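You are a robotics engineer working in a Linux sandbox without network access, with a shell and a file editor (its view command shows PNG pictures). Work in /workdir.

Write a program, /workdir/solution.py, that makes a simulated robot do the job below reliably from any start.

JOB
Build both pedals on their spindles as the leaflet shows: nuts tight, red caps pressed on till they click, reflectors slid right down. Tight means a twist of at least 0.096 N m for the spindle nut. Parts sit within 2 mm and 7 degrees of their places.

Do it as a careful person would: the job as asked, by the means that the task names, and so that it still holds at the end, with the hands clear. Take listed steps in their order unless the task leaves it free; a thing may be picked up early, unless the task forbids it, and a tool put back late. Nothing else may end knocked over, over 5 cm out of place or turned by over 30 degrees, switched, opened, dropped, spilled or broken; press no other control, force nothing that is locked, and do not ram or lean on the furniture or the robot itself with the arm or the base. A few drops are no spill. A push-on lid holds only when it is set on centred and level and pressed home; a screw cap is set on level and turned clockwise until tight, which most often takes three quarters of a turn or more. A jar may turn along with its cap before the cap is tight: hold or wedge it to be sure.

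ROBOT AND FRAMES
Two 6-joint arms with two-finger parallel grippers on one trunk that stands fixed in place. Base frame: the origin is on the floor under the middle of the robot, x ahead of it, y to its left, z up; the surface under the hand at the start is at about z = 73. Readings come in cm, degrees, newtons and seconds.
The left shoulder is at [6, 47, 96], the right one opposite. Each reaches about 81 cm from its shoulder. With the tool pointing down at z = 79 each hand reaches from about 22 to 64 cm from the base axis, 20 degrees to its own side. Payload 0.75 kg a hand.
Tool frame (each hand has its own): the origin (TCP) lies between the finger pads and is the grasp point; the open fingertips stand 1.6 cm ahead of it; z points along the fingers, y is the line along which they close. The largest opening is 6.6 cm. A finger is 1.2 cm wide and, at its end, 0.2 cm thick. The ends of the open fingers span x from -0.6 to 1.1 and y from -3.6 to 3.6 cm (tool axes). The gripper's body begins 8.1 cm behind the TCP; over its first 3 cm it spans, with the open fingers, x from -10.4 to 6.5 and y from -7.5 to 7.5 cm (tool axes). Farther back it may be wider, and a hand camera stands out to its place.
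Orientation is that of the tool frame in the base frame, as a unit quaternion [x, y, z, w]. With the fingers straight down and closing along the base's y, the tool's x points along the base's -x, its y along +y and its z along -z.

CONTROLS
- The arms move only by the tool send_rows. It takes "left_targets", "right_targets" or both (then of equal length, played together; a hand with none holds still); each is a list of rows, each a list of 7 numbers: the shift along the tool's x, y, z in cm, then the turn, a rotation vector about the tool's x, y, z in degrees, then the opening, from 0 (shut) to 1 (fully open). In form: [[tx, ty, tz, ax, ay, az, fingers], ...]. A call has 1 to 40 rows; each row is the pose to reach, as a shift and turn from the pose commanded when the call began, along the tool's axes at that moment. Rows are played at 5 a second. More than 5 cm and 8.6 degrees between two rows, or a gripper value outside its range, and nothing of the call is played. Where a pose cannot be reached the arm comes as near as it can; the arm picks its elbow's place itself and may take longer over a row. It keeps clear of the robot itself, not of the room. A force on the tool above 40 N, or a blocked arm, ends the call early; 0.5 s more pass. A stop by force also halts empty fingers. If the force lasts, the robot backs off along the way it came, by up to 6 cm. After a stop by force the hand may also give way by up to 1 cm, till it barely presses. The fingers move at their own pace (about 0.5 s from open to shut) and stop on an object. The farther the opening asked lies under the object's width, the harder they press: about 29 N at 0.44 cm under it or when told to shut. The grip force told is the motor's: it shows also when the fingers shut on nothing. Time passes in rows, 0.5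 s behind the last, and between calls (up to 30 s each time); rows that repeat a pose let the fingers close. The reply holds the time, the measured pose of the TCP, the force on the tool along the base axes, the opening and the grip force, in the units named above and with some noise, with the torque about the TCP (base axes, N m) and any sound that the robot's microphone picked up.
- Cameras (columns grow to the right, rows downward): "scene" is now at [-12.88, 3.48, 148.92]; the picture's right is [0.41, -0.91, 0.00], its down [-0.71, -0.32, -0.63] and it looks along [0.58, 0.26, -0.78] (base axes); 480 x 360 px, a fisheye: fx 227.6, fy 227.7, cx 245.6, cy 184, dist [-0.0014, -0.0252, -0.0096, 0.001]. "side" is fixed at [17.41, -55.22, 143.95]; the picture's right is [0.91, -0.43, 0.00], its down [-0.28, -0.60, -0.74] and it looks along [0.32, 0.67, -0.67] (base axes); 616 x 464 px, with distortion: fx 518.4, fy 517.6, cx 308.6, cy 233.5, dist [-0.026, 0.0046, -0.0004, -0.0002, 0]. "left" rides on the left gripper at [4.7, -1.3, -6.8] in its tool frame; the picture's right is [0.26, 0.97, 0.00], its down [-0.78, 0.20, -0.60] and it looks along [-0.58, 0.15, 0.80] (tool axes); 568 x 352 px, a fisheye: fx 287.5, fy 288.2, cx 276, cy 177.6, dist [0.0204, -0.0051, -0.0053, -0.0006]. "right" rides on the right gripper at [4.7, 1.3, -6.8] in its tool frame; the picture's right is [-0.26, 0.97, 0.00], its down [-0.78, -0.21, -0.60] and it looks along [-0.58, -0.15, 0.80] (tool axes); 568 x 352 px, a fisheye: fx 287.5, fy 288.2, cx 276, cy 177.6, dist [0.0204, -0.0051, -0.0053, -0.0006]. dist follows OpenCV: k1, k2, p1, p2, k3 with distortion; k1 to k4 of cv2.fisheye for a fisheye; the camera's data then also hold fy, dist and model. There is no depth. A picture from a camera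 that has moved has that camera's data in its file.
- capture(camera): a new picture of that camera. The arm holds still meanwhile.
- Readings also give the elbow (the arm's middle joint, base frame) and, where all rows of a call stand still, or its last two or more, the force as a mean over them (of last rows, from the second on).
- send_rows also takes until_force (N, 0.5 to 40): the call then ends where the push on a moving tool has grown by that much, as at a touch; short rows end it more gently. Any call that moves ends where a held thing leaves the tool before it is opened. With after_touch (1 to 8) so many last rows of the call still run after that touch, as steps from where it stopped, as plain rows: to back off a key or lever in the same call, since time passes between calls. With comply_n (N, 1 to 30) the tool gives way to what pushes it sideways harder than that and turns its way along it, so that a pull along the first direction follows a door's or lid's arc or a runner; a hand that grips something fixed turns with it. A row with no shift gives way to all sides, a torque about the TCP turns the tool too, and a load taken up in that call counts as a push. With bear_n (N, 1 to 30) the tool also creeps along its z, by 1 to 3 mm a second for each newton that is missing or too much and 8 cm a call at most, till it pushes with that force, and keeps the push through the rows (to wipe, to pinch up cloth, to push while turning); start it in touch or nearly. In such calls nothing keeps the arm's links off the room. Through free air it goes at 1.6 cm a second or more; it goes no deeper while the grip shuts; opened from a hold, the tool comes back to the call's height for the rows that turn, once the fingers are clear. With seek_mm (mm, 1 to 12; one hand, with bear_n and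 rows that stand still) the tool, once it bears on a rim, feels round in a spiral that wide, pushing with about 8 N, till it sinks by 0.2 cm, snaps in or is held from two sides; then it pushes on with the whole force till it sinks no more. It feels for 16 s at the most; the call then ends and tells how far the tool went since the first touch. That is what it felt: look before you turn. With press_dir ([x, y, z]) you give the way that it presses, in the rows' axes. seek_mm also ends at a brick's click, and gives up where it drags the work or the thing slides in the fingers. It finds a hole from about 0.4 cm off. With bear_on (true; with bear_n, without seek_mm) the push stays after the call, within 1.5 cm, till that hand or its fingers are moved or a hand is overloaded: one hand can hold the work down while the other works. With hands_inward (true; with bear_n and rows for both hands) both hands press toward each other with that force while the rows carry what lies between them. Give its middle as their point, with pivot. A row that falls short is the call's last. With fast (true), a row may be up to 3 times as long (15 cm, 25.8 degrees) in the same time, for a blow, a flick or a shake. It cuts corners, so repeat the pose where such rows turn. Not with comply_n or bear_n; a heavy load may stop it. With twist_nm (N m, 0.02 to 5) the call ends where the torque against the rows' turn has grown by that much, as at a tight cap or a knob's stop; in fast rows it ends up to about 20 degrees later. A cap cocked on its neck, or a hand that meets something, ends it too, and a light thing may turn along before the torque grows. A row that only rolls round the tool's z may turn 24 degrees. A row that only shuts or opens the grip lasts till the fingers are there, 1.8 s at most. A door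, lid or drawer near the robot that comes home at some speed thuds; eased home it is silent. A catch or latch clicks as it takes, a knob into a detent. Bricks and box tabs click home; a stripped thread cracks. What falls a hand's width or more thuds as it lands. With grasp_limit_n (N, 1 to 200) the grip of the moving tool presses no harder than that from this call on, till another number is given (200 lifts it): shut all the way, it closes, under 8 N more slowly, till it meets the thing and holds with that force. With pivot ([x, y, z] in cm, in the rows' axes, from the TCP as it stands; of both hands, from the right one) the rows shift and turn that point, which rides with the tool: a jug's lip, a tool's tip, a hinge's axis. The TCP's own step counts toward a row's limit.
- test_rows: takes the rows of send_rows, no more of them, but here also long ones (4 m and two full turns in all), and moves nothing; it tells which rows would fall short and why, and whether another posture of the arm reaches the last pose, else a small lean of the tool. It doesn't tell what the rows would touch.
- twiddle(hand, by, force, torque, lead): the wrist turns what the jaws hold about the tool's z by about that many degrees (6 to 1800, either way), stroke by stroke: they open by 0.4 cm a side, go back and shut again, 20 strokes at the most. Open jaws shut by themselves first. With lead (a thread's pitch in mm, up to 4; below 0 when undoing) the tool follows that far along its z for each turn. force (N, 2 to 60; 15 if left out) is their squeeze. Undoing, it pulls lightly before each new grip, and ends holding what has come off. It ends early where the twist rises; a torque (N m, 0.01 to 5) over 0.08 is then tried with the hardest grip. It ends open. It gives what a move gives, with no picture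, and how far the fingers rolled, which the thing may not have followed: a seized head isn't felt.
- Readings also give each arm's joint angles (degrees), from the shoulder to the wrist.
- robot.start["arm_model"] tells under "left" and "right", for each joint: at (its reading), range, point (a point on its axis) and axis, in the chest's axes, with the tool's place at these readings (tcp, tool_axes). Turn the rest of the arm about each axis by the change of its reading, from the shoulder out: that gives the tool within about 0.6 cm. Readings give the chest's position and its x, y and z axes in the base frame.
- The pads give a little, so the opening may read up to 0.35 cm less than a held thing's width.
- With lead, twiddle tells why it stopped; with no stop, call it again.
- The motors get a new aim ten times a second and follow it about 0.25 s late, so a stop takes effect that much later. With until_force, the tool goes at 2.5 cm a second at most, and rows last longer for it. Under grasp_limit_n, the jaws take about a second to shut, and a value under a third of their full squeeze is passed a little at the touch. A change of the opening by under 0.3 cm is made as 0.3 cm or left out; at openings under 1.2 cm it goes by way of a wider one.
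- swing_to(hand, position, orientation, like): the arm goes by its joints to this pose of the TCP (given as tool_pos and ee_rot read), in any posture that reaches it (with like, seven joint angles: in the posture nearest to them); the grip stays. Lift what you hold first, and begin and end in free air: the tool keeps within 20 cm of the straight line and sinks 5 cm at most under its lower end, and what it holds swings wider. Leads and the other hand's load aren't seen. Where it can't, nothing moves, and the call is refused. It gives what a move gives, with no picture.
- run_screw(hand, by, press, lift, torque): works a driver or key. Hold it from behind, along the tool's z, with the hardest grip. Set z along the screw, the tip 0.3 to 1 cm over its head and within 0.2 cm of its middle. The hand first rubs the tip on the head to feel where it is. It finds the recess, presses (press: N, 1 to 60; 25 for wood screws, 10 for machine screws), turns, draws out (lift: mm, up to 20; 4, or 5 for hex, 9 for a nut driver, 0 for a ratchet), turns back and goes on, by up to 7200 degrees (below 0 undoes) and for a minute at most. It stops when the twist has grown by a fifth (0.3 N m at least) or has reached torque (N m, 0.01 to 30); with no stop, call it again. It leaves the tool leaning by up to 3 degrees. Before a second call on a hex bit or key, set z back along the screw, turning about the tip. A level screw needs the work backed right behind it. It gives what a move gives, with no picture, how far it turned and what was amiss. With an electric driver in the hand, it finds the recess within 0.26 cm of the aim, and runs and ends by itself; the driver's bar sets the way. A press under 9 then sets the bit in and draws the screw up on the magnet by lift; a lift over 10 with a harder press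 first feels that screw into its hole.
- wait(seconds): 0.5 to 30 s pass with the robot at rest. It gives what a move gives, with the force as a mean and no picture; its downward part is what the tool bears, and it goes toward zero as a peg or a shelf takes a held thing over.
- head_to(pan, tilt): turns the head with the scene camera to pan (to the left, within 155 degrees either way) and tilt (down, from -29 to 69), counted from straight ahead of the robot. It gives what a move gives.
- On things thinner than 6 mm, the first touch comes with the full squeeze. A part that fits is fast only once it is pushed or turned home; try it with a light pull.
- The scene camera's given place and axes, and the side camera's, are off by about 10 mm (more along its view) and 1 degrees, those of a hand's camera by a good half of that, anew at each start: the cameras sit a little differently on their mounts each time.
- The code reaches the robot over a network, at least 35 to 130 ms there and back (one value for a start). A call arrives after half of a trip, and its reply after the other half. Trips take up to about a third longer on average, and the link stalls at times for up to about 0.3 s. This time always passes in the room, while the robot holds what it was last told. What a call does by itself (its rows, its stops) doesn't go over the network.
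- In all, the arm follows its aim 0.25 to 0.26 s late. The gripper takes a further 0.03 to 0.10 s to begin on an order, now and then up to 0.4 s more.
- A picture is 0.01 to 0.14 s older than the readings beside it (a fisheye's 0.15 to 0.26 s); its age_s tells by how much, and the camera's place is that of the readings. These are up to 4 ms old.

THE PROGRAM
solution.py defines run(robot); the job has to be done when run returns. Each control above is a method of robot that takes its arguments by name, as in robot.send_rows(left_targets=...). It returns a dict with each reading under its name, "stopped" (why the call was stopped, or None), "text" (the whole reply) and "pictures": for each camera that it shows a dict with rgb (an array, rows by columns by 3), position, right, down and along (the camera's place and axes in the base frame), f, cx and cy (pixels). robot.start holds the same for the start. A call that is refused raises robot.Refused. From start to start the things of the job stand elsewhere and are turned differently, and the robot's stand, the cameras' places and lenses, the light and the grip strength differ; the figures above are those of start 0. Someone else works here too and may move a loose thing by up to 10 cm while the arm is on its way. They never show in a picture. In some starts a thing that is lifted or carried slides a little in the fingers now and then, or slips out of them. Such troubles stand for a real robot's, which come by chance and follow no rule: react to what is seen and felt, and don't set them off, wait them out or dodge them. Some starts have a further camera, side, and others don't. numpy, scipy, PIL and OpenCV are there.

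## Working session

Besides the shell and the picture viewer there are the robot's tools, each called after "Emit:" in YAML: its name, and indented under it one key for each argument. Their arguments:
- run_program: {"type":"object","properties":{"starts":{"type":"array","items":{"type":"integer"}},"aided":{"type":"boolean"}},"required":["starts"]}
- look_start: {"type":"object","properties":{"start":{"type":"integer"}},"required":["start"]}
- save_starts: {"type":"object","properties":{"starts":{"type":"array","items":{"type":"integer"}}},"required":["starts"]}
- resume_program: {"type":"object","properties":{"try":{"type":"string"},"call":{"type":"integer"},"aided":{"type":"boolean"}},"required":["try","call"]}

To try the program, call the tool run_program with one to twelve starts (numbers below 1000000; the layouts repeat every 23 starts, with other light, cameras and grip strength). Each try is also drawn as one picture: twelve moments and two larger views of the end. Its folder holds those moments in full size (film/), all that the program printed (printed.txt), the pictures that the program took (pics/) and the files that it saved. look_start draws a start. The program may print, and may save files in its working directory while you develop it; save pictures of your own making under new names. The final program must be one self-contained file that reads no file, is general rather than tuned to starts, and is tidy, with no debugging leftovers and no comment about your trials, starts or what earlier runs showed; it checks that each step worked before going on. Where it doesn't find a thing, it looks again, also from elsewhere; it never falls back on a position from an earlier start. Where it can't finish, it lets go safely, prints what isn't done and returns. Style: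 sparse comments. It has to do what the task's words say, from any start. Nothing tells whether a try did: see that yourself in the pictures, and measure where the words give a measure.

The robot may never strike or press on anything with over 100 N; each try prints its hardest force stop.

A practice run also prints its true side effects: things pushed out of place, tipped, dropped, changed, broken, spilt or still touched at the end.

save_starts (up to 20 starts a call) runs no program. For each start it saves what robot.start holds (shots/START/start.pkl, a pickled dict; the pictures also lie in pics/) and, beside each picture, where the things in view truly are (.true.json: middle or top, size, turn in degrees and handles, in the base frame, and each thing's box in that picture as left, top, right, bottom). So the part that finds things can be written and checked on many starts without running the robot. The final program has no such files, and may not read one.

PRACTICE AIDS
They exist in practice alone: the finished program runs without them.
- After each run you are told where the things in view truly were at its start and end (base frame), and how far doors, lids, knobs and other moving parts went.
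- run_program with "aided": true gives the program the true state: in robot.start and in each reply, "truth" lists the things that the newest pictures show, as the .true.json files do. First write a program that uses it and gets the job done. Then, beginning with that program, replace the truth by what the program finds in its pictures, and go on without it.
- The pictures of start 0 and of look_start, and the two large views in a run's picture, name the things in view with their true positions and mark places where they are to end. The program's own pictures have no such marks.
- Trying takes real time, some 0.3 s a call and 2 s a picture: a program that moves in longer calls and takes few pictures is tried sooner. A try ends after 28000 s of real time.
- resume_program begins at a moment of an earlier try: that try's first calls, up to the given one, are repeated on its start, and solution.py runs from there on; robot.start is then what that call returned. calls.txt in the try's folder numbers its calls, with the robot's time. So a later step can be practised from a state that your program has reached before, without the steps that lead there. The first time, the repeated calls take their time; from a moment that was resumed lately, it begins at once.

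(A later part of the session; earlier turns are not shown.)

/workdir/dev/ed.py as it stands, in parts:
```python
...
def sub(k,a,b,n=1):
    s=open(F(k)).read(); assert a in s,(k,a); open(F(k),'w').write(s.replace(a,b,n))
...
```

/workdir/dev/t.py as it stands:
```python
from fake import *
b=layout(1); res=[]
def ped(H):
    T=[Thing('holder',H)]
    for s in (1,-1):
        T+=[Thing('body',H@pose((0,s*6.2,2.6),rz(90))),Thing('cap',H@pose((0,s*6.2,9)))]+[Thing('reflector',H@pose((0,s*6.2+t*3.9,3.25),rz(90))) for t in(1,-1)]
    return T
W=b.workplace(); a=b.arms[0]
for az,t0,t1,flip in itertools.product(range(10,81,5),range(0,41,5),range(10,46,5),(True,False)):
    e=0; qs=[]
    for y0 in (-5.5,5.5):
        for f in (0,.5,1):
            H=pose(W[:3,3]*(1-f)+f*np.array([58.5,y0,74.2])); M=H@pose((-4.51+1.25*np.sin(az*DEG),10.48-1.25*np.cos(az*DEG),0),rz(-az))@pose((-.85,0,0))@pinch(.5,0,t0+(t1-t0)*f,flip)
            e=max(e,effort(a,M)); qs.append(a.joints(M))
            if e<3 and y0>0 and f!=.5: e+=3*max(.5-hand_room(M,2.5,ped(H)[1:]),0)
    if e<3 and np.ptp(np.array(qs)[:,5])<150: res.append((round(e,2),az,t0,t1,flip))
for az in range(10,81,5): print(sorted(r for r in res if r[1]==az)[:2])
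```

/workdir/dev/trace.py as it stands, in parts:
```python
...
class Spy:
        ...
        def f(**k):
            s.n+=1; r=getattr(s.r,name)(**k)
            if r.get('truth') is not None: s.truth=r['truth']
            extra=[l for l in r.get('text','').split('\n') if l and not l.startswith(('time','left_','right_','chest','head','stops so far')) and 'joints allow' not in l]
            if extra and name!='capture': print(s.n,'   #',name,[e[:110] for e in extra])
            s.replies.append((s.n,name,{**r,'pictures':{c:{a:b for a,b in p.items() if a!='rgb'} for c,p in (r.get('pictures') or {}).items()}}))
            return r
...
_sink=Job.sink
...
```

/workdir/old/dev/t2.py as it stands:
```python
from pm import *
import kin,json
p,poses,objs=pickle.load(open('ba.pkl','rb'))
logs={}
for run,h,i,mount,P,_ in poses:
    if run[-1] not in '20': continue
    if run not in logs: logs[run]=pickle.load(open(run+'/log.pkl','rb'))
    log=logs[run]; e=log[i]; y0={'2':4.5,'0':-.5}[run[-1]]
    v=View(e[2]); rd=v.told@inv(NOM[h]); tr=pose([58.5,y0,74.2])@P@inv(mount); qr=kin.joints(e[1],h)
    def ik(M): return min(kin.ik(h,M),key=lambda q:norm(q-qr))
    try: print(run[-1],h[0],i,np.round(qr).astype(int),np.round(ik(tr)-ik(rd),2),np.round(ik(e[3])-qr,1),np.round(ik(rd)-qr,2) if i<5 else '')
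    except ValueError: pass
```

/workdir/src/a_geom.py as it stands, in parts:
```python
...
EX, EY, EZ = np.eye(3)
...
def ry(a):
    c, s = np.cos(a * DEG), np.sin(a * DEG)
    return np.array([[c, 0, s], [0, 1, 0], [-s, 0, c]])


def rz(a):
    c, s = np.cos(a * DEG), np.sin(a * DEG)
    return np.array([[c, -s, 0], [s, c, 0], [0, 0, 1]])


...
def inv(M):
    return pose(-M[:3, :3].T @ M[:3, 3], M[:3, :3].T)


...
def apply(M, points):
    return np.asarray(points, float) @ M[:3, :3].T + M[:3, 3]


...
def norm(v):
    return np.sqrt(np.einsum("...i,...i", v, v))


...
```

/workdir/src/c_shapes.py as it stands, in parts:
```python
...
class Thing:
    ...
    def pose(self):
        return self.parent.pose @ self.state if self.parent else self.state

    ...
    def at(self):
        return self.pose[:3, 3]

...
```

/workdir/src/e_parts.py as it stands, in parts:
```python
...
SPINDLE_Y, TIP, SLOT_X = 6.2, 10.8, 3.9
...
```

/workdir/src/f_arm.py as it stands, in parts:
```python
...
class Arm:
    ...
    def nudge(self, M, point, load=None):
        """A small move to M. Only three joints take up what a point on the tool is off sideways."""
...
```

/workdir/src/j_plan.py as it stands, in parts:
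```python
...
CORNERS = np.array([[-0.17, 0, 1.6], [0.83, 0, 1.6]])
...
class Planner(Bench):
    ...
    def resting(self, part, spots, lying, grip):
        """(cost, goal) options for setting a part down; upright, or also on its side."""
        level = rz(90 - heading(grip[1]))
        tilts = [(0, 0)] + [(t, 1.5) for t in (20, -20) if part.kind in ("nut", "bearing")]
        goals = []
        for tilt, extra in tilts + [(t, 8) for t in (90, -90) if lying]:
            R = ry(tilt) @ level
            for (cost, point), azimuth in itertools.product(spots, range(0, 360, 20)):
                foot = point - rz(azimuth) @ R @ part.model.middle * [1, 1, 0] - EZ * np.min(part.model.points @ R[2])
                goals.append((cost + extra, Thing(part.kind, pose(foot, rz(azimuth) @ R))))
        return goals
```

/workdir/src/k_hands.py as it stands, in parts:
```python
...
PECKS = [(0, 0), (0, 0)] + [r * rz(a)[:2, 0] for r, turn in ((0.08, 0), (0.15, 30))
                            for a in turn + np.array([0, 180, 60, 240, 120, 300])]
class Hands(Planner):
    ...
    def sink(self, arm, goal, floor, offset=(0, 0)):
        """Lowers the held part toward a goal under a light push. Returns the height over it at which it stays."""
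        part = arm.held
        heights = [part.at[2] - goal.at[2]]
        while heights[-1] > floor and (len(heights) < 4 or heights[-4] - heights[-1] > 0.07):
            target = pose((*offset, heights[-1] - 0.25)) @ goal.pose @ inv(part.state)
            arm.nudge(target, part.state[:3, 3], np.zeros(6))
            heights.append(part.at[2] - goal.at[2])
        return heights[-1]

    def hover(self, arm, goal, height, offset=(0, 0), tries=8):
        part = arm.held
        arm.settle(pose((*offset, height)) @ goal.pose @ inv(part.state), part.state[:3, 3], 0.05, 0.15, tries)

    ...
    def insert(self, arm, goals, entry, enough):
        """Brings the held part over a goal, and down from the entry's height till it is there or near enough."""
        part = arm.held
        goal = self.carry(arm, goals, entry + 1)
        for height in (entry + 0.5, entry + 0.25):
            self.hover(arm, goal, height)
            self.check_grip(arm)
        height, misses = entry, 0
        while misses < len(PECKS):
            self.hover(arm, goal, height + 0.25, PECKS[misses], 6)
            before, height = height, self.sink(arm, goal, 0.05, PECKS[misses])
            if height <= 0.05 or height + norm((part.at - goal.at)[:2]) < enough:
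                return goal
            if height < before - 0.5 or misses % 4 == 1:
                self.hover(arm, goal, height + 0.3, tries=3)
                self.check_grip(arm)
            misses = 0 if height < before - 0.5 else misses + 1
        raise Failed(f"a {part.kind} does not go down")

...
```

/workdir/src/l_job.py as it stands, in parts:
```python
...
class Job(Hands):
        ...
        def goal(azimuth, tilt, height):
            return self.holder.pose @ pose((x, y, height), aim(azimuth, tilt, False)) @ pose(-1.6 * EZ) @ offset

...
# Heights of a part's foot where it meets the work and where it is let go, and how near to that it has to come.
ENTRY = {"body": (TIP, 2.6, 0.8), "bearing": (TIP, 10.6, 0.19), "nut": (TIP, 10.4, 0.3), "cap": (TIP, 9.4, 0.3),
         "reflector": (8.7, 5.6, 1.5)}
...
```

```bash
cd /workdir; cat src/f_arm.py src/e_parts.py; cat dev/trace.py dev/mk.sh dev/ck.py /tmp/t.py
```

```text
UPPER_ARM, FOREARM, WRIST = np.array([5.955, 0, 30]), 30.0, 19.97
LOWEST, HIGHEST = np.array([-170, -95, 28, -170, 12, -174.5]), np.array([170, 69, 170, 170, 124, 174.5])
MARGIN = np.array([0, 2, 2, 2, 2, 2])
OVERREACH = np.array([[0, 5, 4, 4, 4, 0.4], [0, 0.9, 4, 4, 1.9, 0.4]])
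OPENING = 6.6
# How far a command leads a joint that moves backward, and one that moves forward.
LEAD = np.array([[-0.18, -2.8, -0.6, -0.3, -0.4, -0.35], [0.18, -0.45, 0.1, 0.3, 0.2, 0.35]])
LEAD_LIMITS = LEAD - [0.1, 1.0, 0.4, 0.2, 0.3, 0.2], LEAD + [0.1, 0.8, 0.4, 0.2, 0.3, 0.2]
STIFFNESS = np.array([1.0, 4.5, 4.2, 0.25, 1.0, 0.15])  # N m per degree
# Joint offsets, their share that grows with reach, the shoulder's place, and what is left at the tool.
ARM_SPREAD = np.r_[np.full(6, 2.0), 0.5, 0.5, 0.5, 0.3, 0.3, 0.3, np.full(3, 0.08), np.full(3, 0.2)]


class Arm:
    """One arm: kinematics, the error of its readings, and moves that allow for the joints' friction."""

    def __init__(self, robot, name):
        self.robot, self.name, self.side = robot, name, 1 if name == "left" else -1
        self.shoulder = np.round(np.add(robot.start["arm_model"][name]["point"][1], robot.start["chest position"]), 1)
        self.state, self.parent, self.slot = np.zeros(len(ARM_SPREAD)), None, None
        self.read(robot.start)
        self.lens = inv(self.fk(self.q)) @ View(robot.start["pictures"][name]).told
        self.camera, self.seen_at = Thing("camera", self.lens, self), self.q
        self.lead, self.command, self.opening = LEAD, self.q, self.width
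        self.held, self.locked, self.clicked, self.tint = None, False, False, np.zeros(3)

    def read(self, reply):
        def marks(q):
            return np.r_[q / 6, self.fk(q)[:3, 3], self.links(q)[0]]

        q = np.delete(reply[self.name + "_joint angles"], 2)
        slopes = np.array([marks(q + e) - marks(q) for e in 0.01 * np.eye(6)]).T / 0.01
        told = np.r_[q / 6, reply[self.name + "_tool_pos"], reply[self.name + "_elbow"]]
        self.q = q + np.linalg.lstsq(slopes, told - marks(q), rcond=None)[0]
        self.width, self.grip = reply[self.name + "_width"], reply[self.name + "_grip_force"]
        self.twist, self.pose = reply[self.name + "_moment"][2], self.tool(self.q)

    def links(self, q):
        turn = rz(-self.side * q[0])
        elbow = self.shoulder + turn @ ry(q[1]) @ UPPER_ARM
        forearm = turn @ ry(q[1] + q[2] - 90)
        return elbow, elbow + FOREARM * forearm[:, 0], forearm

    def fk(self, q):
        _, wrist, forearm = self.links(q)
        R = forearm @ rx(-self.side * q[3]) @ ry(q[4]) @ rx(-self.side * q[5]) @ ry(90)
        return pose(wrist + WRIST * R[:, 2], R)

    def ik(self, M, otherwise=None):
        w = M[:3, 3] - WRIST * M[:3, 2] - self.shoulder
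        d, upper = norm(w), norm(UPPER_ARM)
        if not 10 < d < upper + FOREARM - 0.02:
            return otherwise
        rise = np.arcsin(w[2] / d)
        lean = 90 - (rise + np.arccos((upper ** 2 + d * d - FOREARM ** 2) / (2 * upper * d))) / DEG
        drop = (np.arccos((FOREARM ** 2 + d * d - upper ** 2) / (2 * FOREARM * d)) - rise) / DEG
        W = (rz(heading(w)) @ ry(drop)).T @ M[:3, :3] @ ry(-90)
        q1 = lean - heading(UPPER_ARM[[2, 0]])
        return np.array([-self.side * heading(w), q1, drop + 90 - q1, -self.side * heading((-W[2, 0], W[1, 0])),
                         angle(W[:, 0], EX), -self.side * heading((W[0, 2], W[0, 1]))])

    def offsets(self, q, error):
        levers = np.sin((np.cumsum(q[[1, 2, 4]]) + [11, 0, 0]) * DEG)
        sag = np.cumsum(levers[::-1])[::-1] / [3, 2, 1] * error[6:9]
        return error[:6] + [0, sag[0], sag[1], 0, sag[2], 0]

    def tool(self, q, error=None):
        """Where the tool truly is at these readings."""
        error = self.state if error is None else error
        return pose(error[9:12]) @ self.fk(q + self.offsets(q, error)) @ step(error[12:])

    def joints(self, M, margin=1.0):
        """The readings at which the tool truly is at M, or None out of reach."""
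        q = self.ik(pose(-self.state[9:12]) @ M @ step(-self.state[12:]))
        if q is not None:
            q = q - self.offsets(q - self.state[:6], self.state)
            if np.all(q >= LOWEST + margin * MARGIN) and np.all(q <= HIGHEST - margin * MARGIN):
                return q

    def correct(self, state, change):
        self.state = state + change
        self.pose = self.tool(self.q)

    def slopes(self):
        here = inv(self.pose)
        return np.array([unstep(here @ self.tool(self.q, self.state + e))
                         for e in 1e-3 * np.eye(len(ARM_SPREAD))]).T / 1e-3

    def sync(self):
        """Makes the commanded pose known again; rows are relative, so their errors add up."""
        command = np.clip(self.q + self.lead.mean(0), LOWEST, HIGHEST)
        M = self.fk(command)
        with contextlib.suppress(self.robot.Refused):
            self.read(self.robot.swing_to(hand=self.name, position=M[:3, 3].tolist(), like=np.insert(command, 2, 0).tolist(),
                                          orientation=Rotation.from_matrix(M[:3, :3]).as_quat().tolist()))
            self.command = command

    def between(self, a, b, speed):
        """Joint commands from a to b in steps of at most this many cm and 1.7 times as many degrees."""
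        marks = [self.fk(a + (b - a) * s) for s in np.linspace(0, 1, 9)]
        moves = np.array([unstep(inv(M) @ N) for M, N in zip(marks, marks[1:])])
        n = 8 * max(norm(moves[:, :3]).max() / speed, norm(moves[:, 3:]).max() / (1.7 * speed))
        return [a + (b - a) * s for s in np.linspace(0, 1, int(n) + 2)[1:]]

    def leading(self, q, last):
        """The command that takes the joints from their last readings to q, and the way that each one moves."""
        way = np.sign(q - last) * (np.abs(q - last) > [0.02, 0.07, 0.1, 0.15, 0.1, 0.2])
        return q + self.lead.mean(0) + way * np.diff(self.lead, axis=0)[0] / 2, way

    def follow(self, path, speed=4.0, load=None):
        """Leads the joints through these readings. Without a load the move is free, and it teaches the friction."""
        commands = [self.command]
        for q, last in zip(path, [self.q] + list(path)):
            command, way = self.leading(q, last)
            commands += self.between(commands[-1], command + (0 if load is None else load), speed)
        play({self: commands[1:]})
        if load is None:
            change = np.clip(path[-1] - self.q, -0.4, 0.4) * [0.2, 0.35, 0.2, 0.1, 0.1, 0.1]
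            self.lead = np.clip(self.lead + change * [way < 0, way > 0], *LEAD_LIMITS)

    def line(self, A, B):
        """Readings along the straight way between two tool poses, or None out of reach."""
        x = unstep(inv(A) @ B)
        shares = np.linspace(0, 1, int(max(norm(x[:3]) / 1.5, norm(x[3:]) / 4)) + 2)[1:]
        path = [self.joints(A @ step(x * share), 0) for share in shares]
        return None if any(q is None for q in path) else path

    def slide(self, M, speed=1.5, load=None):
        path = self.line(self.pose, M)
        if not path:
            raise Failed("a place is out of reach")
        self.follow(path, speed, load)

    def rest(self, rows=1, **options):
        """Holds still, with each joint in the middle of its friction."""
        middle = self.q + self.lead.mean(0)
        play({self: self.between(self.command, middle, 4) + [middle] * (rows - 1)}, **options)

    def nudge(self, M, point, load=None):
        """A small move to M. Only three joints take up what a point on the tool is off sideways."""
        q = self.joints(M, 0)
        if q is None:
            raise Failed("a place is out of reach")
        q = np.where(np.abs(q - self.q) < [0, 0, 0.7, 1.0, 0, 1.0], self.q, q)
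        here = apply(self.tool(q), point)
        slopes = np.array([apply(self.tool(q + e), point) - here for e in 0.01 * np.eye(6)]).T / 0.01
        free = np.array([1, 1, 0.05, 0.05, 1, 0.05])
        change = np.linalg.lstsq(np.vstack([slopes * free, 0.03 * np.eye(6)]),
                                 np.r_[apply(M, point) - here, np.zeros(6)], rcond=None)[0]
        self.follow([q + free * change], 0.25, load)

    def settle(self, M, point, within=0.06, height=0.15, tries=8):
        """Brings a point on the tool to where M puts it, within this much sideways. Returns the miss."""
        for _ in range(tries):
            miss = apply(M, point) - apply(self.pose, point)
            level = abs(miss[2]) < height
            if level and norm(miss[:2]) < within and norm(rotvec(M[:3, :3] @ self.pose[:3, :3].T)) < 1.2:
                break
            self.nudge(up(M, -miss[2] * (1 if level else 0.15)), point)
        return norm(apply(M, point) - apply(self.pose, point))

    def strain(self, force, point, torque=(0, 0, 0)):
        """How far the commands must lead the joints to push with this force at this point."""
        here = self.pose
        moves = np.array([unstep(self.tool(self.q + e) @ inv(here)) for e in 0.01 * np.eye(6)]) / 0.01
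        speeds = (moves[:, :3] / DEG + np.cross(moves[:, 3:], point)) / 100
        return (speeds @ force + moves[:, 3:] @ torque) / STIFFNESS

    def jaws(self, width, **options):
        self.opening = float(np.clip(width, 0, OPENING))
        for _ in range(3):
            self.rest(3, **options)
            if abs(self.width - self.opening) < 0.35 or self.width > self.opening and self.grip > 5:
                break


def play(commands, **options):
    """Sends each arm's joint commands as rows, all at the same time."""
    arms = list(commands)
    robot = arms[0].robot
    for first in range(0, len(commands[arms[0]]), 40):
        parts = [np.clip(commands[arm][first:first + 40], LOWEST - OVERREACH[0], HIGHEST + OVERREACH[1]) for arm in arms]
        for arm, part in zip(arms, parts):
            start = inv(arm.fk(arm.command))
            options[arm.name + "_targets"] = [unstep(start @ arm.fk(q)).tolist() + [arm.opening / OPENING] for q in part]
        try:
            reply = robot.send_rows(**options)
        except robot.Refused as refusal:
            raise Failed(refusal)
        for arm, part in zip(arms, parts):
            arm.read(reply)
            arm.command = arm.q if reply["stopped"] else part[-1]
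            arm.clicked |= "snap" in reply["text"]
        if reply["stopped"]:
            for arm in arms:
                arm.sync()
            raise Stopped(reply["stopped"])


# The board's frame lies on its top, under the middle of the holder; a part's frame lies in its foot.
BOARD = box((-17.5, 13.5), (-40, 40), (-1.2, 0), "rim", top="wood")
PLATE = box((-4.51, 4.51), (-10.48, 10.48), (0, 1.38), "slate", top="green")
SPINDLE_Y, TIP, SLOT_X = 6.2, 10.8, 3.9
SEAT = {"body": 2.6, "bearing": 9.2, "nut": 9.8, "cap": 9.0, "reflector": 3.25}
TWO_ENDED = ("bearing", "nut", "reflector")
STANDS = {"bearing": [(-3, 16.5, 0.8)], "reflector": [(-4, 24.5, 0), (-4, 30, 0)]}


def board_model():
    shapes = [BOARD, box((-16.97, -15.33), (-4.5, 4.5), (0, 0.02), "paper")]
    for s in (1, -1):
        shapes += [cylinder(7.55, s * 21.54, 0.57, (0, 2.04), "peg"), cylinder(-3, s * 16.5, 0.71, (0, 0.8), "peg")]
        shapes += [box((-5.31, -2.69), (s * y - 0.92, s * y + 0.92), (0, 1.4), "peg") for y in (24.5, 30)]
    return Model(shapes)


def holder_model():
    shapes = [PLATE]
    for s in (1, -1):
        shapes += [cylinder(0, s * SPINDLE_Y, 0.9, (1.38, SEAT["body"]), "steel"),
                   cylinder(0, s * SPINDLE_Y, 0.55, (SEAT["body"], 5), "none"),
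                   cylinder(0, s * SPINDLE_Y, 0.44, (5, 9.7), "none"),
                   cylinder(0, s * SPINDLE_Y, 0.37, (9.7, TIP), "steel")]
    return Model(shapes)


def body_model():
    shapes = [cylinder(0, 0, 1.25, (0, 6.45), "black"), cylinder(0, 0, 1.1, (6.45, 7), "black")]
    for s in (1, -1):
        shapes += [box((s, s * 3.23), (-0.78, 0.78), zs, "black") for zs in ((5.38, 6.1), (0.27, 1.1))]
        shapes += [box((s * 3.23, s * 3.6), (-1.1, 1.1), (0.27, 6.1), "black"),
                   box((s * 3.6, s * 4.36), (-1.1, 1.1), (0.27, 0.6), "black")]
        for t in (1, -1):
            shapes += [box((s * 3.6, s * 4.36), (t * 0.75, t * 1.1), (0.27, 6.1), "black"),
                       box((s * 4.2, s * 4.36), (t * 0.55, t * 0.75), (0.27, 6.1), "black"),
                       box((s * 3.5, s * 4.1), (t * 1.1, t * 1.24), (0.6, 5.8), "none")]
    return Model(shapes)


MODELS = {
    "board": board_model(),
    "surroundings": Model([box((x, 34), (-24, 24), (-1.2, z), "none") for x, z in ((15, 0.5), (19, 9), (24, 26))]
                          + [box((-45, 30), (s * 46, s * 60), (-1.2, 12), "none") for s in (1, -1)]),
    "hand": Model([box((-1, 1.4), (-2.8, 2.8), (-1, 1.6), "none"), box((-3, 2.5), (-5, 5), (-8, -1), "none"),
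                   box((-4, 4), (-8, 8), (-13, -7.5), "none"), box((-10.4, 6.5), (-3, 3), (-13, -7), "none"),
                   cylinder(0, 0, 4.5, (-24, -13), "none")]),
    "holder": holder_model(),
    "body": body_model(),
    # A bearing's steel mirrors all around it, so it is matched by the middle line of its seal.
    "bearing": Model([cylinder(0, 0, 0.95, (0, 0.6), "shine", rings=((0.83, "blue"), (0.58, "none")), lines=[0.687])]),
    "nut": Model([cylinder(0, 0, 0.88, (0, 0.85), "brass", rings=((0.44, "bore"),))]),
    "cap": Model([cylinder(0, 0, 1.3, (0, 2.02), "red"), cylinder(0, 0, 0.4, (2.02, 2.2), "red")]),
    "reflector": Model([box((-0.25, 0.25), (-0.67, 0.67), (0, 5.6), "amber")]),
}




# ---- practice only ----
import sys, pickle, time, os, traceback
np.set_printoptions(precision=2, suppress=True, linewidth=200)
_KIND={'pedal body':'body','pedal bearing':'bearing','spindle nut':'nut','dust cap':'cap','amber reflector':'reflector','pedal holder':'holder'}
_HT={'body':7,'bearing':.6,'nut':.9,'cap':2.2,'reflector':5.6}
class Spy:
    def __init__(s,robot): s.r=robot; s.start=robot.start; s.Refused=robot.Refused; s.truth=robot.start.get('truth'); s.n=0; s.replies=[]; s.looks=[]
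    def __getattr__(s,name):
        def f(**k):
            s.n+=1; r=getattr(s.r,name)(**k)
            if r.get('truth') is not None: s.truth=r['truth']
            extra=[l for l in r.get('text','').split('\n') if l and not l.startswith(('time','left_','right_','chest','head','stops so far')) and 'joints allow' not in l]
            if extra and name!='capture': print(s.n,'   #',name,[e[:110] for e in extra])
            s.replies.append((s.n,name,{**r,'pictures':{c:{a:b for a,b in p.items() if a!='rgb'} for c,p in (r.get('pictures') or {}).items()}}))
            return r
        return f
class _P(pickle.Pickler):
    def persistent_id(s,o):
        if isinstance(o,type) and globals().get(o.__name__) is o: return ('g',o.__name__)
        if isinstance(o,Spy): return ('robot',0)
        if isinstance(o,Model): return ('m',next(k for k,m in MODELS.items() if m is o))
class _U(pickle.Unpickler):
    def persistent_load(s,p): return globals()[p[1]] if p[0]=='g' else MODELS[p[1]] if p[0]=='m' else s.robot
def _rel(job,t):
    M=inv(job.holder.pose)@t.pose
    return '%s%s t%s y%.0f'%(t.kind[:3],M[:3,3],(M[:2,2]/DEG).round(0) if M[2,2]>.9 else round(angle(M[:3,2],EZ)),heading(M[:,0]))
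def _true(job,t):
    T=job.robot.truth or []; H=[x for x in T if x['name']=='pedal holder']; L=[x for x in T if _KIND.get(x['name'])==t.kind]
    if not L or t.kind=='holder': return ''
    c=apply(t.pose,(0,0,_HT[t.kind]/2)); x=min(L,key=lambda x:norm(x['centre']-c))
    if H: job.true_holder=pose(np.r_[H[0]['centre'][:2],74.2],rz(wrap(H[0]['yaw']+90,180)))
    d=apply(inv(job.holder.pose),c)-apply(inv(getattr(job,'true_holder',job.holder.pose)),x['centre'])
    return ' [err%s T%s z%.1f Y%.0f]'%(d.round(1),x['tilt'],x['foot_top_z'][0]-74.2,x['yaw'])
def _hook(cls,name,after=None,before=None):
    f=getattr(cls,name)
    def g(s,*a,**k):
        if before: print(s.robot.n,name,before(s,*a))
        r=f(s,*a,**k)
        if after: print(s.robot.n,' ',name,after(s,r,*a))
        return r
    setattr(cls,name,g)
def _look(s,v,arm):
    s.robot.looks.append((s.robot.n,arm.name,v.pose,arm.camera.state,arm.width,[(t.kind,t.pose) for t in s.things],[v.support.get(t) for t in s.things]))
    t=arm.held or getattr(s,'focus',None); sup=lambda t:'%.2f'%v.support[t] if t in v.support else '-'
    return '%s b%s h%s '%(arm.name[0],sup(s.board),sup(s.holder))+('%s %s%s'%(sup(t),_rel(s,t),_true(s,t)) if t else '')+(' in%s'%t.state[:3,3] if arm.held else '')+''.join(' LOW:%s%.2f'%(x.kind,u) for x,u in v.support.items() if u<GOOD and x is not t)
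def _focus(s,p): s.focus=p; return _rel(s,p)
_hook(Job,'look',_look)
_hook(Job,'calibrate',lambda s,r,arm:(r,unstep(inv(arm.lens)@arm.camera.state)))
_hook(Job,'recover',lambda s,r,v:[_rel(s,t)+_true(s,t) for t in s.loose() if t.kind not in STANDS]+['LOST '+t.kind for t in s.lost])
_hook(Job,'pick',None,lambda s,p,arm,M,f,o:(_focus(s,p),arm.name,'tilt %.0f az %.0f flip %d open %.1f'%(angle(M[:3,2],-EZ),heading(M[:,1])-90,M[2,0]>0,o)))
_hook(Job,'attach',lambda s,r,arm,p:arm.width)
_hook(Job,'sink',lambda s,r,arm,g,fl,o=(0,0):'%.2f off%s at%s F%s'%(r,np.array(o),(arm.held.at-g.at)[:2],arm.force))
_hook(Job,'approach',None,lambda s,arm,g,p,h,o:_focus(s,p))
_hook(Job,'take_holder',None,lambda s,*a:_focus(s,s.holder))
_hook(Job,'leave_holder',lambda s,r:(unstep(inv(s.home.pose)@s.holder.pose),[(x['centre'],x['yaw']) for x in s.robot.truth or [] if x['name']=='pedal holder']))
_hook(Job,'stroke',lambda s,r,arm,c:(r,arm.q[5].round(),arm.twist,arm.width))
_hook(Job,'lose',None,lambda s,t:t.kind)
_rd=Arm.read
def _read(s,r): _rd(s,r); s.reply=r; s.force=np.array(r[s.name+'_force'])
Arm.read=_read
_n=Arm.nudge
_play=play; _MOVES=[]
def play(commands,**o):
    before={a:(a.q,a.command,a.lead) for a in commands}
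    try: _play(commands,**o)
    finally:
        for a in commands: _MOVES.append((a.robot.n,a.name,*before[a],np.array(commands[a]),a.q,sys._getframe(1).f_code.co_name,sys._getframe(2).f_code.co_name,np.r_[a.force,a.reply[a.name+'_moment']]))
def _nudge(s,M,point,load=None):
    _n(s,M,point,load)
    if load is not None and not s.held: print(s.robot.n,'    push',(apply(s.pose,point)-apply(M,point))[:2],'z %.2f'%(apply(s.pose,point)[2]-74.2),s.force)
Arm.nudge=_nudge
FAULTS={}   # (kind, nth handling) -> (where, args)
_count={}
def _fault(job,arm,where):
    p=arm.held; key=(p.kind,_count.get(p.kind,0)); f=FAULTS.get(key)
    if f and f[0]==where:
        del FAULTS[key]; print('== FAULT',key,f,job.robot.n); return f
def _drop(job,arm):
    arm.opening=min(arm.width+1.5,6.6); _play({arm:[arm.command]*5}); arm.opening=0
    _play({arm:[arm.command]*5}); raise Stopped('forced drop')
_att=Job.attach
def _attach(s,arm,p): _count[p.kind]=_count.get(p.kind,0)+1; _att(s,arm,p)
Job.attach=_attach
_carry=Job.carry
def _carry2(s,arm,goals,rise):
    f=_fault(s,arm,'mid')
    if f:
        goal=up(s.placing(arm,arm.held,arm.held.state,goals,rise)[1],rise); legs=s.route(arm,goal); arm.follow(legs[0])
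        arm.follow([arm.q+(legs[1][-1]-arm.q)*f[1]]); _drop(s,arm)
    return _carry(s,arm,goals,rise)
Job.carry=_carry2
_sink=Job.sink
def _sink2(s,arm,goal,floor,offset=(0,0)):
    f=_fault(s,arm,'over')
    if f:
        s.hover(arm,goal,arm.held.at[2]-goal.at[2]+f[2],f[1]); _drop(s,arm)
    f=_fault(s,arm,'off')
    if f:
        s.hover(arm,goal,.45,f[1]); _sink(s,arm,goal,floor,f[1]); return 0
    return _sink(s,arm,goal,floor,offset)
Job.sink=_sink2
import builtins
def print(*a):
    with open('trace.txt','a') as f: builtins.print(*a,file=f)
    if a[0]=='Trouble:' and not isinstance(a[1],Failed): print('== CRASH',traceback.format_exc())
    if str(a[0]).startswith(('Trouble','== F','== C','== E')): builtins.print(*a)
def run(robot):
    start=robot.start; robot=Spy(robot); first=0
    if RESUME:
        u=_U(open(f'/workdir/runs/{RESUME[0]}/ck{RESUME[1]}.pkl','rb')); u.robot=robot; job,robot.n=u.load(); first=RESUME[1]
    else: job=Job(robot)
    steps=job.steps()+[('pushing back',job.push_holder_back),('withdraw',job.withdraw)]
    try:
        for i,st in enumerate(steps):
            if i<first or i>=LAST: continue
            with open(f'ck{i}.pkl','wb') as f: _P(f).dump((job,robot.n))
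            print('==',i,st[0],'call',robot.n,'cpu %.0f'%time.process_time())
            if not job.attempt(*st[1:]): raise Failed('')
        with open(f'ck{min(LAST,len(steps))}.pkl','wb') as f: _P(f).dump((job,robot.n))
        print('== END call',robot.n,'cpu %.0f'%time.process_time())
    except Failed as e: print('== FAILED',st[0],e)
    except Exception: print('== CRASH',traceback.format_exc())
    finally: pickle.dump(_MOVES,open('moves.pkl','wb')); pickle.dump((robot.looks,robot.replies,{**start,'pictures':{c:dict(p) for c,p in start['pictures'].items()}}),open('log.pkl','wb'))
#!/bin/bash
# mk.sh            -> final file;  mk.sh LAST [TRY STEP] -> traced file
cd /workdir; cat src/*.py > solution.py
if [ -n "$1" ]; then cat dev/trace.py >> solution.py; if [ -n "$2" ]; then echo "LAST,RESUME=$1,('$2',$3)"; cat runs/$2/trace.txt runs/$2/printed.txt 2>/dev/null | grep -a "^== $3 \|^== END" | head -1 >&2; else echo "LAST,RESUME=$1,None"; fi >> solution.py; fi
# load a checkpoint into lib's namespace; at(job,TRY,call) sets things and arm as at that look
from v import *
import lib
class U(pickle.Unpickler):
    def persistent_load(s,p): return getattr(lib,p[1]) if p[0]=='g' else MODELS[p[1]] if p[0]=='m' else None
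def ck(t,i): return U(open(f'/workdir/runs/{t}/ck{i}.pkl','rb')).load()[0]
from ck import *
j=ck('049_start5',6); L=load('049_start5'); v,T,l=view(L,698); a=j.arms[1]
a.read(next(r for n,k,r in L[1] if n==696)); p=j.loose('bearing')[0]
th=min((x for x in T if x.kind=='bearing'),key=lambda x:norm(x.middle-v.pose[:3,3]))
p.parent=a; p.state=inv(a.pose)@th.pose; a.held=p; print(p.state[:3,3],a.q)
for first in (0,6,18):
    spots=j.free_spots(p,a.side)[first:first+12]; g=j.resting(p,spots,True,p.state); pl=j.placing(a,p,p.state,g,2.5); print(len(spots),pl and pl[0],[s[1] for s in spots[:3]])
    if pl:
        try: j.route(a,up(pl[1],2.5))
        except Failed as e: print(e)
    else:
        o=sorted([(c+effort(a,G.pose@inv(p.state),2.5),hand_room(G.pose@inv(p.state),2.9,j.others(p))) for c,G in g if (G.pose@inv(p.state))[2,2]<-.3])[:80]; print(np.array(o)[::10])
```

```bash
cd /workdir/dev; cp /tmp/t.py t2.py; OMP_NUM_THREADS=1 python t2.py; sed -n '/^69[0-9] /,/^71[0-9] /p' ../runs/049_start5/trace.txt | head -30; cat ../src/a_geom.py | head -130
```

```text
[ 0.059 -0.019  1.544] [  47.4     36.687   73.414   -5.466   56.822 -158.3  ]
12 None [array([ 32., -21.,  73.]), array([ 32., -24.,  73.]), array([ 37., -30.,  73.])]
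[[ 0.672 -0.117]
 [ 0.697 -0.117]
 [ 0.726 -0.117]
 [ 0.752 -0.117]
 [ 0.772 -0.117]
 [ 0.793 -0.117]
 [ 0.81  -0.117]
 [ 0.839 -0.117]]
12 None [array([ 34.5, -30. ,  73. ]), array([ 32., -15.,  73.]), array([ 34.5, -27. ,  73. ])]
[[ 0.81  -0.117]
 [ 0.886 -0.117]
 [ 0.907 -0.117]
 [ 0.943 -0.117]
 [ 0.96  -0.117]
 [ 0.992 -0.117]
 [ 1.006 -0.117]
 [ 1.02  -0.117]]
12 None [array([ 32., -33.,  73.]), array([ 37., -36.,  73.]), array([ 44.5, -36. ,  74.2])]
[[ 1.134 -0.117]
 [ 1.197 -0.117]
 [ 1.237 -3.096]
 [ 1.266 -0.117]
 [ 1.282 -0.531]
 [ 1.299 -0.145]
 [ 1.31  -0.117]
 [ 1.317 -0.934]]
695   sink 0.22 off[ 0.13 -0.08] at[0.22 0.09] F[-0.1  3.8  8.2]
698   look r b0.89 h0.88 1.00 bea[ 0.06 -6.24 11.23] t[ 0. -1.] y69 [err[-0.   0.1  0. ] T2 z11.1 Y-113] in[-0.01 -0.01  1.59]
Trouble: a bearing does not go down
702 lose bearing
707   look r b0.91 h0.47 - bea[ 0.14 -6.04 11.29] t[ 0. -1.] y70 [err[0.  0.2 0.8] T13 z10.3 Y-112]
710   look r b0.92 h0.88 - bea[ 0.14 -6.04 11.29] t[ 0. -1.] y70 [err[0.  0.2 0.8] T13 z10.3 Y-112]
"""Builds a pair of pedals on their spindles: bodies, bearings, nuts, caps, reflectors.

The spindles stand too far out for a hand that points straight down, so both arms draw the
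holder nearer first and push it back at the end. The arms' readings are too coarse for the fits:
each picture is matched against models of the parts, and one filter keeps the parts' poses
together with the errors of the arms and cameras.

Lengths are in cm, angles in degrees, poses 4x4 matrices in the base frame.
"""
import contextlib
import functools
import itertools

import cv2
import numpy as np
from scipy import linalg, ndimage
from scipy.spatial.transform import Rotation

DEG = np.pi / 180
EX, EY, EZ = np.eye(3)
TABLE = 73.0


class Failed(Exception):
    """A step could not be done."""


class Stopped(Failed):
    """The robot ended a move early."""


def rx(a):
    c, s = np.cos(a * DEG), np.sin(a * DEG)
    return np.array([[1, 0, 0], [0, c, -s], [0, s, c]])


def ry(a):
    c, s = np.cos(a * DEG), np.sin(a * DEG)
    return np.array([[c, 0, s], [0, 1, 0], [-s, 0, c]])


def rz(a):
    c, s = np.cos(a * DEG), np.sin(a * DEG)
    return np.array([[c, -s, 0], [s, c, 0], [0, 0, 1]])


def rot(vector):
    return cv2.Rodrigues(np.asarray(vector, float) * DEG)[0]


def rotvec(R):
    sine = np.array([R[2, 1] - R[1, 2], R[0, 2] - R[2, 0], R[1, 0] - R[0, 1]]) / 2
    cosine, size = (R[0, 0] + R[1, 1] + R[2, 2] - 1) / 2, np.sqrt(sine @ sine) + 1e-15
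    if cosine < -0.99:
        return Rotation.from_matrix(R).as_rotvec() / DEG
    return sine * (np.arctan2(size, cosine) / size / DEG)


def pose(p=(0, 0, 0), R=None):
    M = np.eye(4)
    M[:3, 3] = p
    if R is not None:
        M[:3, :3] = R
    return M


def inv(M):
    return pose(-M[:3, :3].T @ M[:3, 3], M[:3, :3].T)


def up(M, height):
    return pose((0, 0, height)) @ M


def apply(M, points):
    return np.asarray(points, float) @ M[:3, :3].T + M[:3, 3]


def step(x):
    """The pose for a shift x[:3] and a rotation vector x[3:]."""
    return pose(x[:3], rot(x[3:]))


def unstep(M):
    return np.concatenate([M[:3, 3], rotvec(M[:3, :3])])


def carried(M):
    """Maps a small step of a frame to the step of another that rides on it at M."""
    A, (x, y, z) = np.zeros((6, 6)), M[:3, 3]
    A[:3, :3] = A[3:, 3:] = M[:3, :3].T
    A[:3, 3:] = M[:3, :3].T @ [[0, z, -y], [-z, 0, x], [y, -x, 0]] * DEG
    return A


def norm(v):
    return np.sqrt(np.einsum("...i,...i", v, v))


def unit(v):
    return v / np.maximum(norm(v), 1e-12)[..., None]


def wrap(a, period=360):
    return (a + period / 2) % period - period / 2


def heading(v):
    return np.arctan2(v[1], v[0]) / DEG


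def angle(a, b):
    return np.arccos(min(max(unit(a) @ unit(b), -1), 1)) / DEG


def swing(a, b):
    """The shortest rotation that takes direction a to direction b."""
    axis = np.cross(a, b)
    if norm(axis) < 1e-9:
        axis = np.cross(a, EY if abs(a[1]) < 0.9 else EX)
    return rot(unit(axis) * angle(a, b))


def aim(azimuth, tilt, flip):
    """Tool axes with level jaws, tilted from straight down; flip puts the camera on top."""
    return rz(azimuth) @ ry(180 - tilt) @ rz(180 if flip else 0)
```

```bash
cd /workdir/runs; for d in 045* 046* 047* 048* 049*; do [ -f $d/trace.txt ] || continue; echo "## $d"; awk '/^== [0-9]+ the (left|right) bearing/{p=1} /^== [0-9]+ the left nut/{p=0} p' $d/trace.txt | grep -a -A1 " sink " | grep -av "^--" | sed -e 's/look . b[0-9.]* h[0-9.]* //' | cut -c1-150 | head -14; done 2>&1 | head -190
```

```text
## 045_start0
344   sink 0.01 off[0 0] at[0.02 0.06] F[-3.6  2.7  0.9]
348   1.00 bea[-0.    6.26 10.48] t[-0.  1.] y80 [err[ 0.   0.1 -0.2] T3 z10.6 Y-98]
420   sink 0.10 off[0 0] at[-0.01  0.06] F[-2.2 -0.9  0.7]
424   0.80 bea[-0.01 -6.22 10.48] t[-0. -0.] y70 [err[-0.1 -0.  -0.2] T2 z10.6 Y-111]
## 045_start18
382   sink 0.02 off[0 0] at[-0.02 -0.  ] F[10.5 -9.6 -1.8]
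386   0.93 bea[-0.02  6.19 10.55] t[-0. -0.] y30 [err[-0.   0.1 -0.1] T0 z10.7 Y-150]
457   sink 0.02 off[0 0] at[0.07 0.01] F[0.3 0.3 3. ]
461   0.88 bea[-0.03 -6.22 10.56] t[-0. -0.] y60 [err[ 0.1  0.1 -0.1] T0 z10.7 Y-119]
## 045_start2
401   sink 0.14 off[0 0] at[-0.06 -0.03] F[-6.8  9.7  0.4]
405   0.71 bea[-0.    6.16 10.45] t[-0. -0.] y70 [err[-0.1  0.1 -0.1] T4 z10.5 Y-111]
469   sink -0.05 off[0 0] at[-0.01 -0.01] F[-6.  -6.7  1.3]
473   0.96 bea[ 0.01 -6.19 10.44] t[0. 0.] y100 [err[-0.1  0.  -0.3] T1 z10.6 Y-82]
## 045_start20
359   sink 0.13 off[0 0] at[ 0.06 -0.05] F[-3.2  2.   1. ]
363   0.63 bea[ 0.03  6.18 10.34] t[ 0. -0.] y70 [err[-0.1 -0.  -0.3] T8 z10.5 Y-112]
422   sink 0.10 off[0 0] at[-0.05 -0.03] F[-0.8 -1.6  1.5]
426   0.87 bea[-0.03 -6.22 10.47] t[-0. -0.] y100 [err[-0.  -0.1 -0.1] T2 z10.6 Y-81]
## 045_start4
533   sink 0.01 off[0 0] at[-0.08  0.03] F[-4.5  3.2  2.7]
537   0.74 bea[ 0.    6.24 10.55] t[-0.  0.] y70 [err[ 0.   0.  -0.2] T1 z10.6 Y-109]
607   sink 0.11 off[0 0] at[0.02 0.02] F[2.7 2.7 2.6]
611   0.84 bea[ 0.01 -6.24 10.37] t[ 0. -0.] y100 [err[-0.1 -0.  -0.2] T4 z10.5 Y-80]
## 045_start7
447   sink 0.09 off[0 0] at[ 0.03 -0.13] F[ 0.5 -1.1  2.9]
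451   0.91 bea[ 0.    6.13 10.4 ] t[ 0. -1.] y80 [err[ 0.   0.  -0.3] T7 z10.5 Y-99]
518   sink 0.10 off[0 0] at[-0.09 -0.1 ] F[-7.1 -7.4  0.8]
522   0.84 bea[-0.   -6.23 10.57] t[-0. -0.] y70 [err[-0. -0. -0.] T4 z10.5 Y-112]
## 046_start0
## 047_start0
355   sink -0.01 off[0 0] at[-0.08  0.07] F[-6.1  5.6  0. ]
359   1.00 bea[-0.04  6.24 10.45] t[-1.  1.] y80 [err[-0.  -0.1 -0.2] T5 z10.5 Y-100]
432   sink 0.11 off[0 0] at[0.05 0.04] F[0.7 0.9 2.2]
436   0.68 bea[ 0.01 -6.21 10.39] t[ 0. -0.] y70 [err[-0.1 -0.  -0.2] T6 z10.5 Y-111]
## 047_start11
420   sink 0.28 off[0 0] at[ 0.03 -0.05] F[-6.8  6.6  3.1]
427   sink 0.26 off[0 0] at[ 0.05 -0.05] F[-7.  9.  4.]
431   0.31 bea[ 0.12  6.13 11.3 ] t[-1.  0.] y110 [err[-0.1 -0.1  0.2] T0 z11.1 Y-71] in[0.01 0.01 1.64]
436   sink 0.41 off[0.08 0.  ] at[ 0.23 -0.12] F[ 4.5 -5.8  8.4]
447   sink 0.24 off[-0.08  0.  ] at[-0.03 -0.06] F[-2.9  3.1  4.9]
457   sink 0.22 off[0.04 0.07] at[ 0.   -0.06] F[-0.6 -1.4  8. ]
467   sink 0.28 off[-0.04 -0.07] at[-0.01 -0.12] F[-2.6  3.8  5.3]
471   0.28 bea[ 0.05  6.35 11.06] t[-1. -0.] y110 [err[-0.   0.   0.3] T1 z10.8 Y-71] in[0.01 0.01 1.64]
479   sink 0.27 off[-0.04  0.07] at[-0.02 -0.06] F[-2.2  1.4  3. ]
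489   sink 0.26 off[ 0.04 -0.07] at[ 0.01 -0.14] F[-4.6  3.1  7.2]
500   sink 0.40 off[0.13 0.07] at[0.18 0.02] F[-1.1  1.   4. ]
510   sink 0.26 off[-0.13 -0.08] at[-0.09 -0.1 ] F[-3.4  4.3  6.5]
515   0.26 bea[ 0.09  6.16 11.52] t[-0.  1.] y110 [err[0.  0.1 0.2] T1 z11.3 Y-71] in[0.01 0.01 1.64]
526   sink 0.27 off[0.   0.15] at[0.02 0.04] F[-2.1 -0.2  4.6]
## 047_start14
432   sink -0.05 off[0 0] at[-0.   -0.05] F[-7.7  6.9  0.2]
436   1.00 bea[-0.02  6.21 10.51] t[-0.  0.] y80 [err[ 0.  -0.  -0.1] T1 z10.6 Y-96]
496   sink -0.05 off[0 0] at[-0.03 -0.06] F[-5.3 -4.3  3.8]
500   1.00 bea[-0.01 -6.19 10.51] t[0. 0.] y160 [err[-0.1 -0.1 -0.2] T3 z10.6 Y-15]
## 047_start18
417   sink 0.02 off[0 0] at[-0.09  0.1 ] F[-2.6  3.1  1.6]
421   0.94 bea[-0.06  6.24 10.68] t[-1.  0.] y30 [err[ 0.  -0.1 -0. ] T1 z10.7 Y-149]
501   sink -0.08 off[0 0] at[ 0.03 -0.02] F[ 7.   6.8 -5.9]
505   1.00 bea[-0.02 -6.22 10.49] t[-0. -0.] y100 [err[-0.  -0.  -0.2] T0 z10.7 Y-78]
## 047_start19
354   sink -0.12 off[0 0] at[-0.1   0.06] F[-4.9  4.7  2.8]
358   0.91 bea[-0.09  6.17 10.62] t[-1.  0.] y70 [err[-0.  -0.  -0.1] T1 z10.7 Y-108]
428   sink -0.09 off[0 0] at[0.01 0.02] F[-1.7 -2.5  4.8]
432   0.88 bea[-0.05 -6.2  10.6 ] t[-1. -0.] y70 [err[-0.  -0.  -0.1] T1 z10.7 Y-108] LOW:cap0.29
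## 047_start3
671   sink 0.07 off[0 0] at[ 0.06 -0.07] F[1.4 0.1 3.2]
675   0.91 bea[ 0.03  6.16 10.4 ] t[ 0. -0.] y40 [err[-0.1  0.1 -0.2] T6 z10.5 Y-141]
745   sink 0.13 off[0 0] at[0.09 0.06] F[-3.5 -4.   0.7]
749   0.10 bea[ 0.  -6.2 10.6] t[ 0. -0.] y70 [err[-0.2 -0.2  0.2] T51 z9.6 Y-102]
## 048_start5
413   sink 0.18 off[0.25 0.1 ] at[0.29 0.12] F[-5.4  5.7  4.4]
417   0.00 bea[ 0.   6.2 10.6] t[ 0. -0.] y110 [err[-0.5 -0.1  0.4] T76 z9.3 Y-77]
## 048_start9
339   sink 0.24 off[0.25 0.1 ] at[0.24 0.07] F[-4.6  4.5  4. ]
343   0.02 bea[-0.   6.2 10.6] t[ 0. -0.] y70 [err[-0.4 -0.1  0.2] T59 z9.4 Y-94]
412   sink 0.13 off[0 0] at[ 0.05 -0.03] F[-2.6  6.2  4.3]
416   1.00 bea[ 0.01  6.21 10.72] t[0. 0.] y30 [err[-0.1 -0.1  0. ] T1 z10.7 Y-105]
## 049_start5
411   sink 0.17 off[0.25 0.1 ] at[0.18 0.06] F[-5.9  3.9  6. ]
415   1.00 bea[ 0.1   6.18 10.34] t[ 1. -0.] y110 [err[ 0.  -0.  -0.2] T20 z10.1 Y-71]
477   sink 0.05 off[0 0] at[ 0.02 -0.01] F[-1.5  2.5  9. ]
481   1.00 bea[ 0.02  6.16 10.66] t[ 0. -0.] y-10 [err[ 0.   0.1 -0. ] T1 z10.6 Y-80]
562   sink 0.15 off[0 0] at[0.01 0.08] F[-3.7 -2.6  6.3]
571   sink 0.50 off[0 0] at[0.06 0.08] F[ 0.6 -0.1  1.5]
576   1.00 bea[-0.05 -6.2  11.48] t[-0. -0.] y70 [err[-0.1  0.  -0. ] T0 z11.4 Y-113] in[-0.02 -0.01  1.62]
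587   sink 0.14 off[0.08 0.  ] at[0.07 0.14] F[-6.1 -3.9  7. ]
597   sink 0.11 off[-0.08  0.  ] at[-0.06  0.1 ] F[-1.4  0.   6.6]
604   sink 0.11 off[0.04 0.07] at[0.02 0.08] F[-4.6 -3.1  6.3]
614   sink 0.16 off[-0.04 -0.07] at[0.   0.03] F[-2.8 -2.8  4. ]
617   1.00 bea[ 0.09 -6.26 11.18] t[-0. -1.] y70 [err[-0.  0. -0.] T1 z11.1 Y-113] in[-0.03 -0.01  1.62]
623   sink 0.15 off[-0.04  0.07] at[0.02 0.14] F[-6.3 -5.9  2.6]
634   sink 0.14 off[ 0.04 -0.07] at[0.02 0.06] F[-2.   0.9  8.5]
```

```bash
cd /workdir/dev; cat ed.py; cat > /tmp/e.py <<'E'
from ed import *
sub('k','''        """Lowers the held part toward a goal under a light push. Returns the height over it at which it stays."""
        part = arm.held
        heights = [part.at[2] - goal.at[2]]
        while heights[-1] > floor and (len(heights) < 4 or heights[-4] - heights[-1] > 0.07):
            target = pose((*offset, heights[-1] - 0.25)) @ goal.pose @ inv(part.state)
            arm.nudge(target, part.state[:3, 3], np.zeros(6))
            heights.append(part.at[2] - goal.at[2])
        return heights[-1]
''','''        """Lowers the held part toward a goal under a light push. Returns its last places, counted from the goal."""
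        part = arm.held
        path = [part.at - goal.at]
        while path[-1][2] > floor and (len(path) < 4 or path[-4][2] - path[-1][2] > 0.07):
            target = pose((*offset, path[-1][2] - 0.25)) @ goal.pose @ inv(part.state)
            arm.nudge(target, part.state[:3, 3], np.zeros(6))
            path.append(part.at - goal.at)
        return np.array(path[-3:])
''')
sub('k','''            self.hover(arm, goal, height + 0.25, PECKS[misses], 6)
            before, height = height, self.sink(arm, goal, 0.05, PECKS[misses])
            if height <= 0.05 or height + norm((part.at - goal.at)[:2]) < enough:
                return goal
            if height < before - 0.5 or misses % 4 == 1:
''','''            offset = PECKS[0 if shallow else misses]
            self.hover(arm, goal, height + 0.25, offset, 6)
            path = self.sink(arm, goal, 0.05, offset)
            before, height = height, path[-1, 2]
            if height < enough or shallow and min(path[:, 2] + 2 * norm(path[:, :2])) < 0.3 + 0.03 * misses:
                return goal
            if height < before - 0.5 or misses % 4 == 1 or shallow:
''')
sub('k','''        height, misses = entry, 0
''','''        # Where the way in is too short to be felt, it is the centring that tells.
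        height, misses, shallow = entry, 0, entry < 0.3
''')
sub('l','"bearing": (TIP, 10.6, 0.19), "nut": (TIP, 10.4, 0.3)','"bearing": (TIP, 10.6, 0.06), "nut": (TIP, 10.4, 0.22)')
sub('j','''            R = ry(tilt) @ level
            for (cost, point), azimuth in itertools.product(spots, range(0, 360, 20)):
                foot = point - rz(azimuth) @ R @ part.model.middle * [1, 1, 0] - EZ * np.min(part.model.points @ R[2])
''','''            R = ry(tilt) @ level
            lowest = min(np.min(part.model.points @ R[2]), np.min(apply(inv(grip), CORNERS) @ R[2]) - 0.14)
            for (cost, point), azimuth in itertools.product(spots, range(0, 360, 20)):
                foot = point - rz(azimuth) @ R @ part.model.middle * [1, 1, 0] - EZ * lowest
''')
sub('dev/trace.py',"'%.2f off%s at%s F%s'%(r,np.array(o)","'%.2f off%s at%s F%s'%(r[-1,2],np.array(o)")
sub('dev/trace.py',"_sink(s,arm,goal,floor,f[1]); return 0","_sink(s,arm,goal,floor,f[1]); return np.zeros((1,3))")
E
python /tmp/e.py 2>&1 || (cp /tmp/e.py e_.py; python e_.py); OMP_NUM_THREADS=1 python t2.py; cd ..; for d in runs/047*; do grep -a -h " sink " $d/trace.txt | awk '{print $3}' | tr '\n' ' '; echo; done
```

```text
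import glob
def F(k): return glob.glob(f'/workdir/src/{k}_*.py')[0] if len(k)==1 else '/workdir/'+k
def sub(k,a,b,n=1):
    s=open(F(k)).read(); assert a in s,(k,a); open(F(k),'w').write(s.replace(a,b,n))
def cut(k,a,b,new):
    s=open(F(k)).read(); i=s.index(a); j=s.index(b,i); open(F(k),'w').write(s[:i]+new+s[j:])
Traceback (most recent call last):
  File "/tmp/e.py", line 1, in <module>
    from ed import *
ModuleNotFoundError: No module named 'ed'
[ 0.059 -0.019  1.544] [  47.4     36.687   73.414   -5.466   56.822 -158.3  ]
12 0.8971184659235896 [array([ 32., -21.,  73.]), array([ 32., -24.,  73.]), array([ 37., -30.,  73.])]
12 1.0347703114606635 [array([ 34.5, -30. ,  73. ]), array([ 32., -15.,  73.]), array([ 34.5, -27. ,  73. ])]
12 1.3589869033087798 [array([ 32., -33.,  73.]), array([ 37., -36.,  73.]), array([ 44.5, -36. ,  74.2])]
0.03 1.33 0.02 -0.01 0.11 0.08 0.01 -0.02 0.01 0.11 -0.00 0.03 -0.18 0.06 
0.07 0.08 2.60 0.05 0.28 0.26 0.41 0.24 0.22 0.28 0.27 0.26 0.40 0.26 0.27 0.40 0.28 0.29 -0.09 -0.02 0.07 0.01 0.77 0.74 0.75 0.70 0.71 0.68 0.72 0.71 0.72 0.71 0.71 0.71 0.70 0.70 -0.08 0.75 0.75 0.77 0.75 0.74 0.75 0.76 0.74 0.76 0.77 0.79 0.78 0.78 0.78 -0.02 0.78 0.78 0.76 0.73 0.74 0.72 0.72 0.70 0.71 0.74 0.89 0.87 0.86 0.90 -0.01 0.78 0.79 0.76 0.74 0.82 0.75 0.76 0.85 0.76 0.75 0.79 0.79 0.77 0.78 0.04 0.72 0.73 0.74 0.74 0.74 0.74 0.74 0.77 0.73 0.72 0.68 0.71 0.70 0.70 0.02 0.74 0.79 0.78 0.76 0.80 0.78 0.79 0.80 0.77 0.76 0.78 0.74 0.79 0.80 -0.00 0.79 0.77 0.78 0.79 0.79 0.72 0.78 0.78 0.72 0.92 0.90 0.90 0.92 0.82 0.01 
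0.05 2.59 0.08 2.64 0.06 -0.05 -0.05 0.05 0.18 0.03 0.03 0.31 -0.07 0.03 0.01 -0.05 -0.08 -0.21 
0.15 0.09 2.61 0.07 0.02 -0.08 0.26 0.22 0.39 -0.04 0.00 0.03 0.17 1.74 -0.21 -0.08 3.07 3.03 -0.09 3.08 3.06 0.06 
0.06 0.03 -0.12 -0.09 -0.01 -0.08 -0.03 0.24 0.17 0.19 -0.19 -0.04 2.93 0.03 2.98 -0.11 
0.03 2.69 2.64 0.16 0.15 0.14 0.17 0.17 0.19 0.17 0.22 0.20 0.22 0.21 0.25 0.22 0.24 0.20 0.30 0.04 2.59 2.63 2.60 2.60 2.47 2.57 -0.02 0.07 0.13 
```

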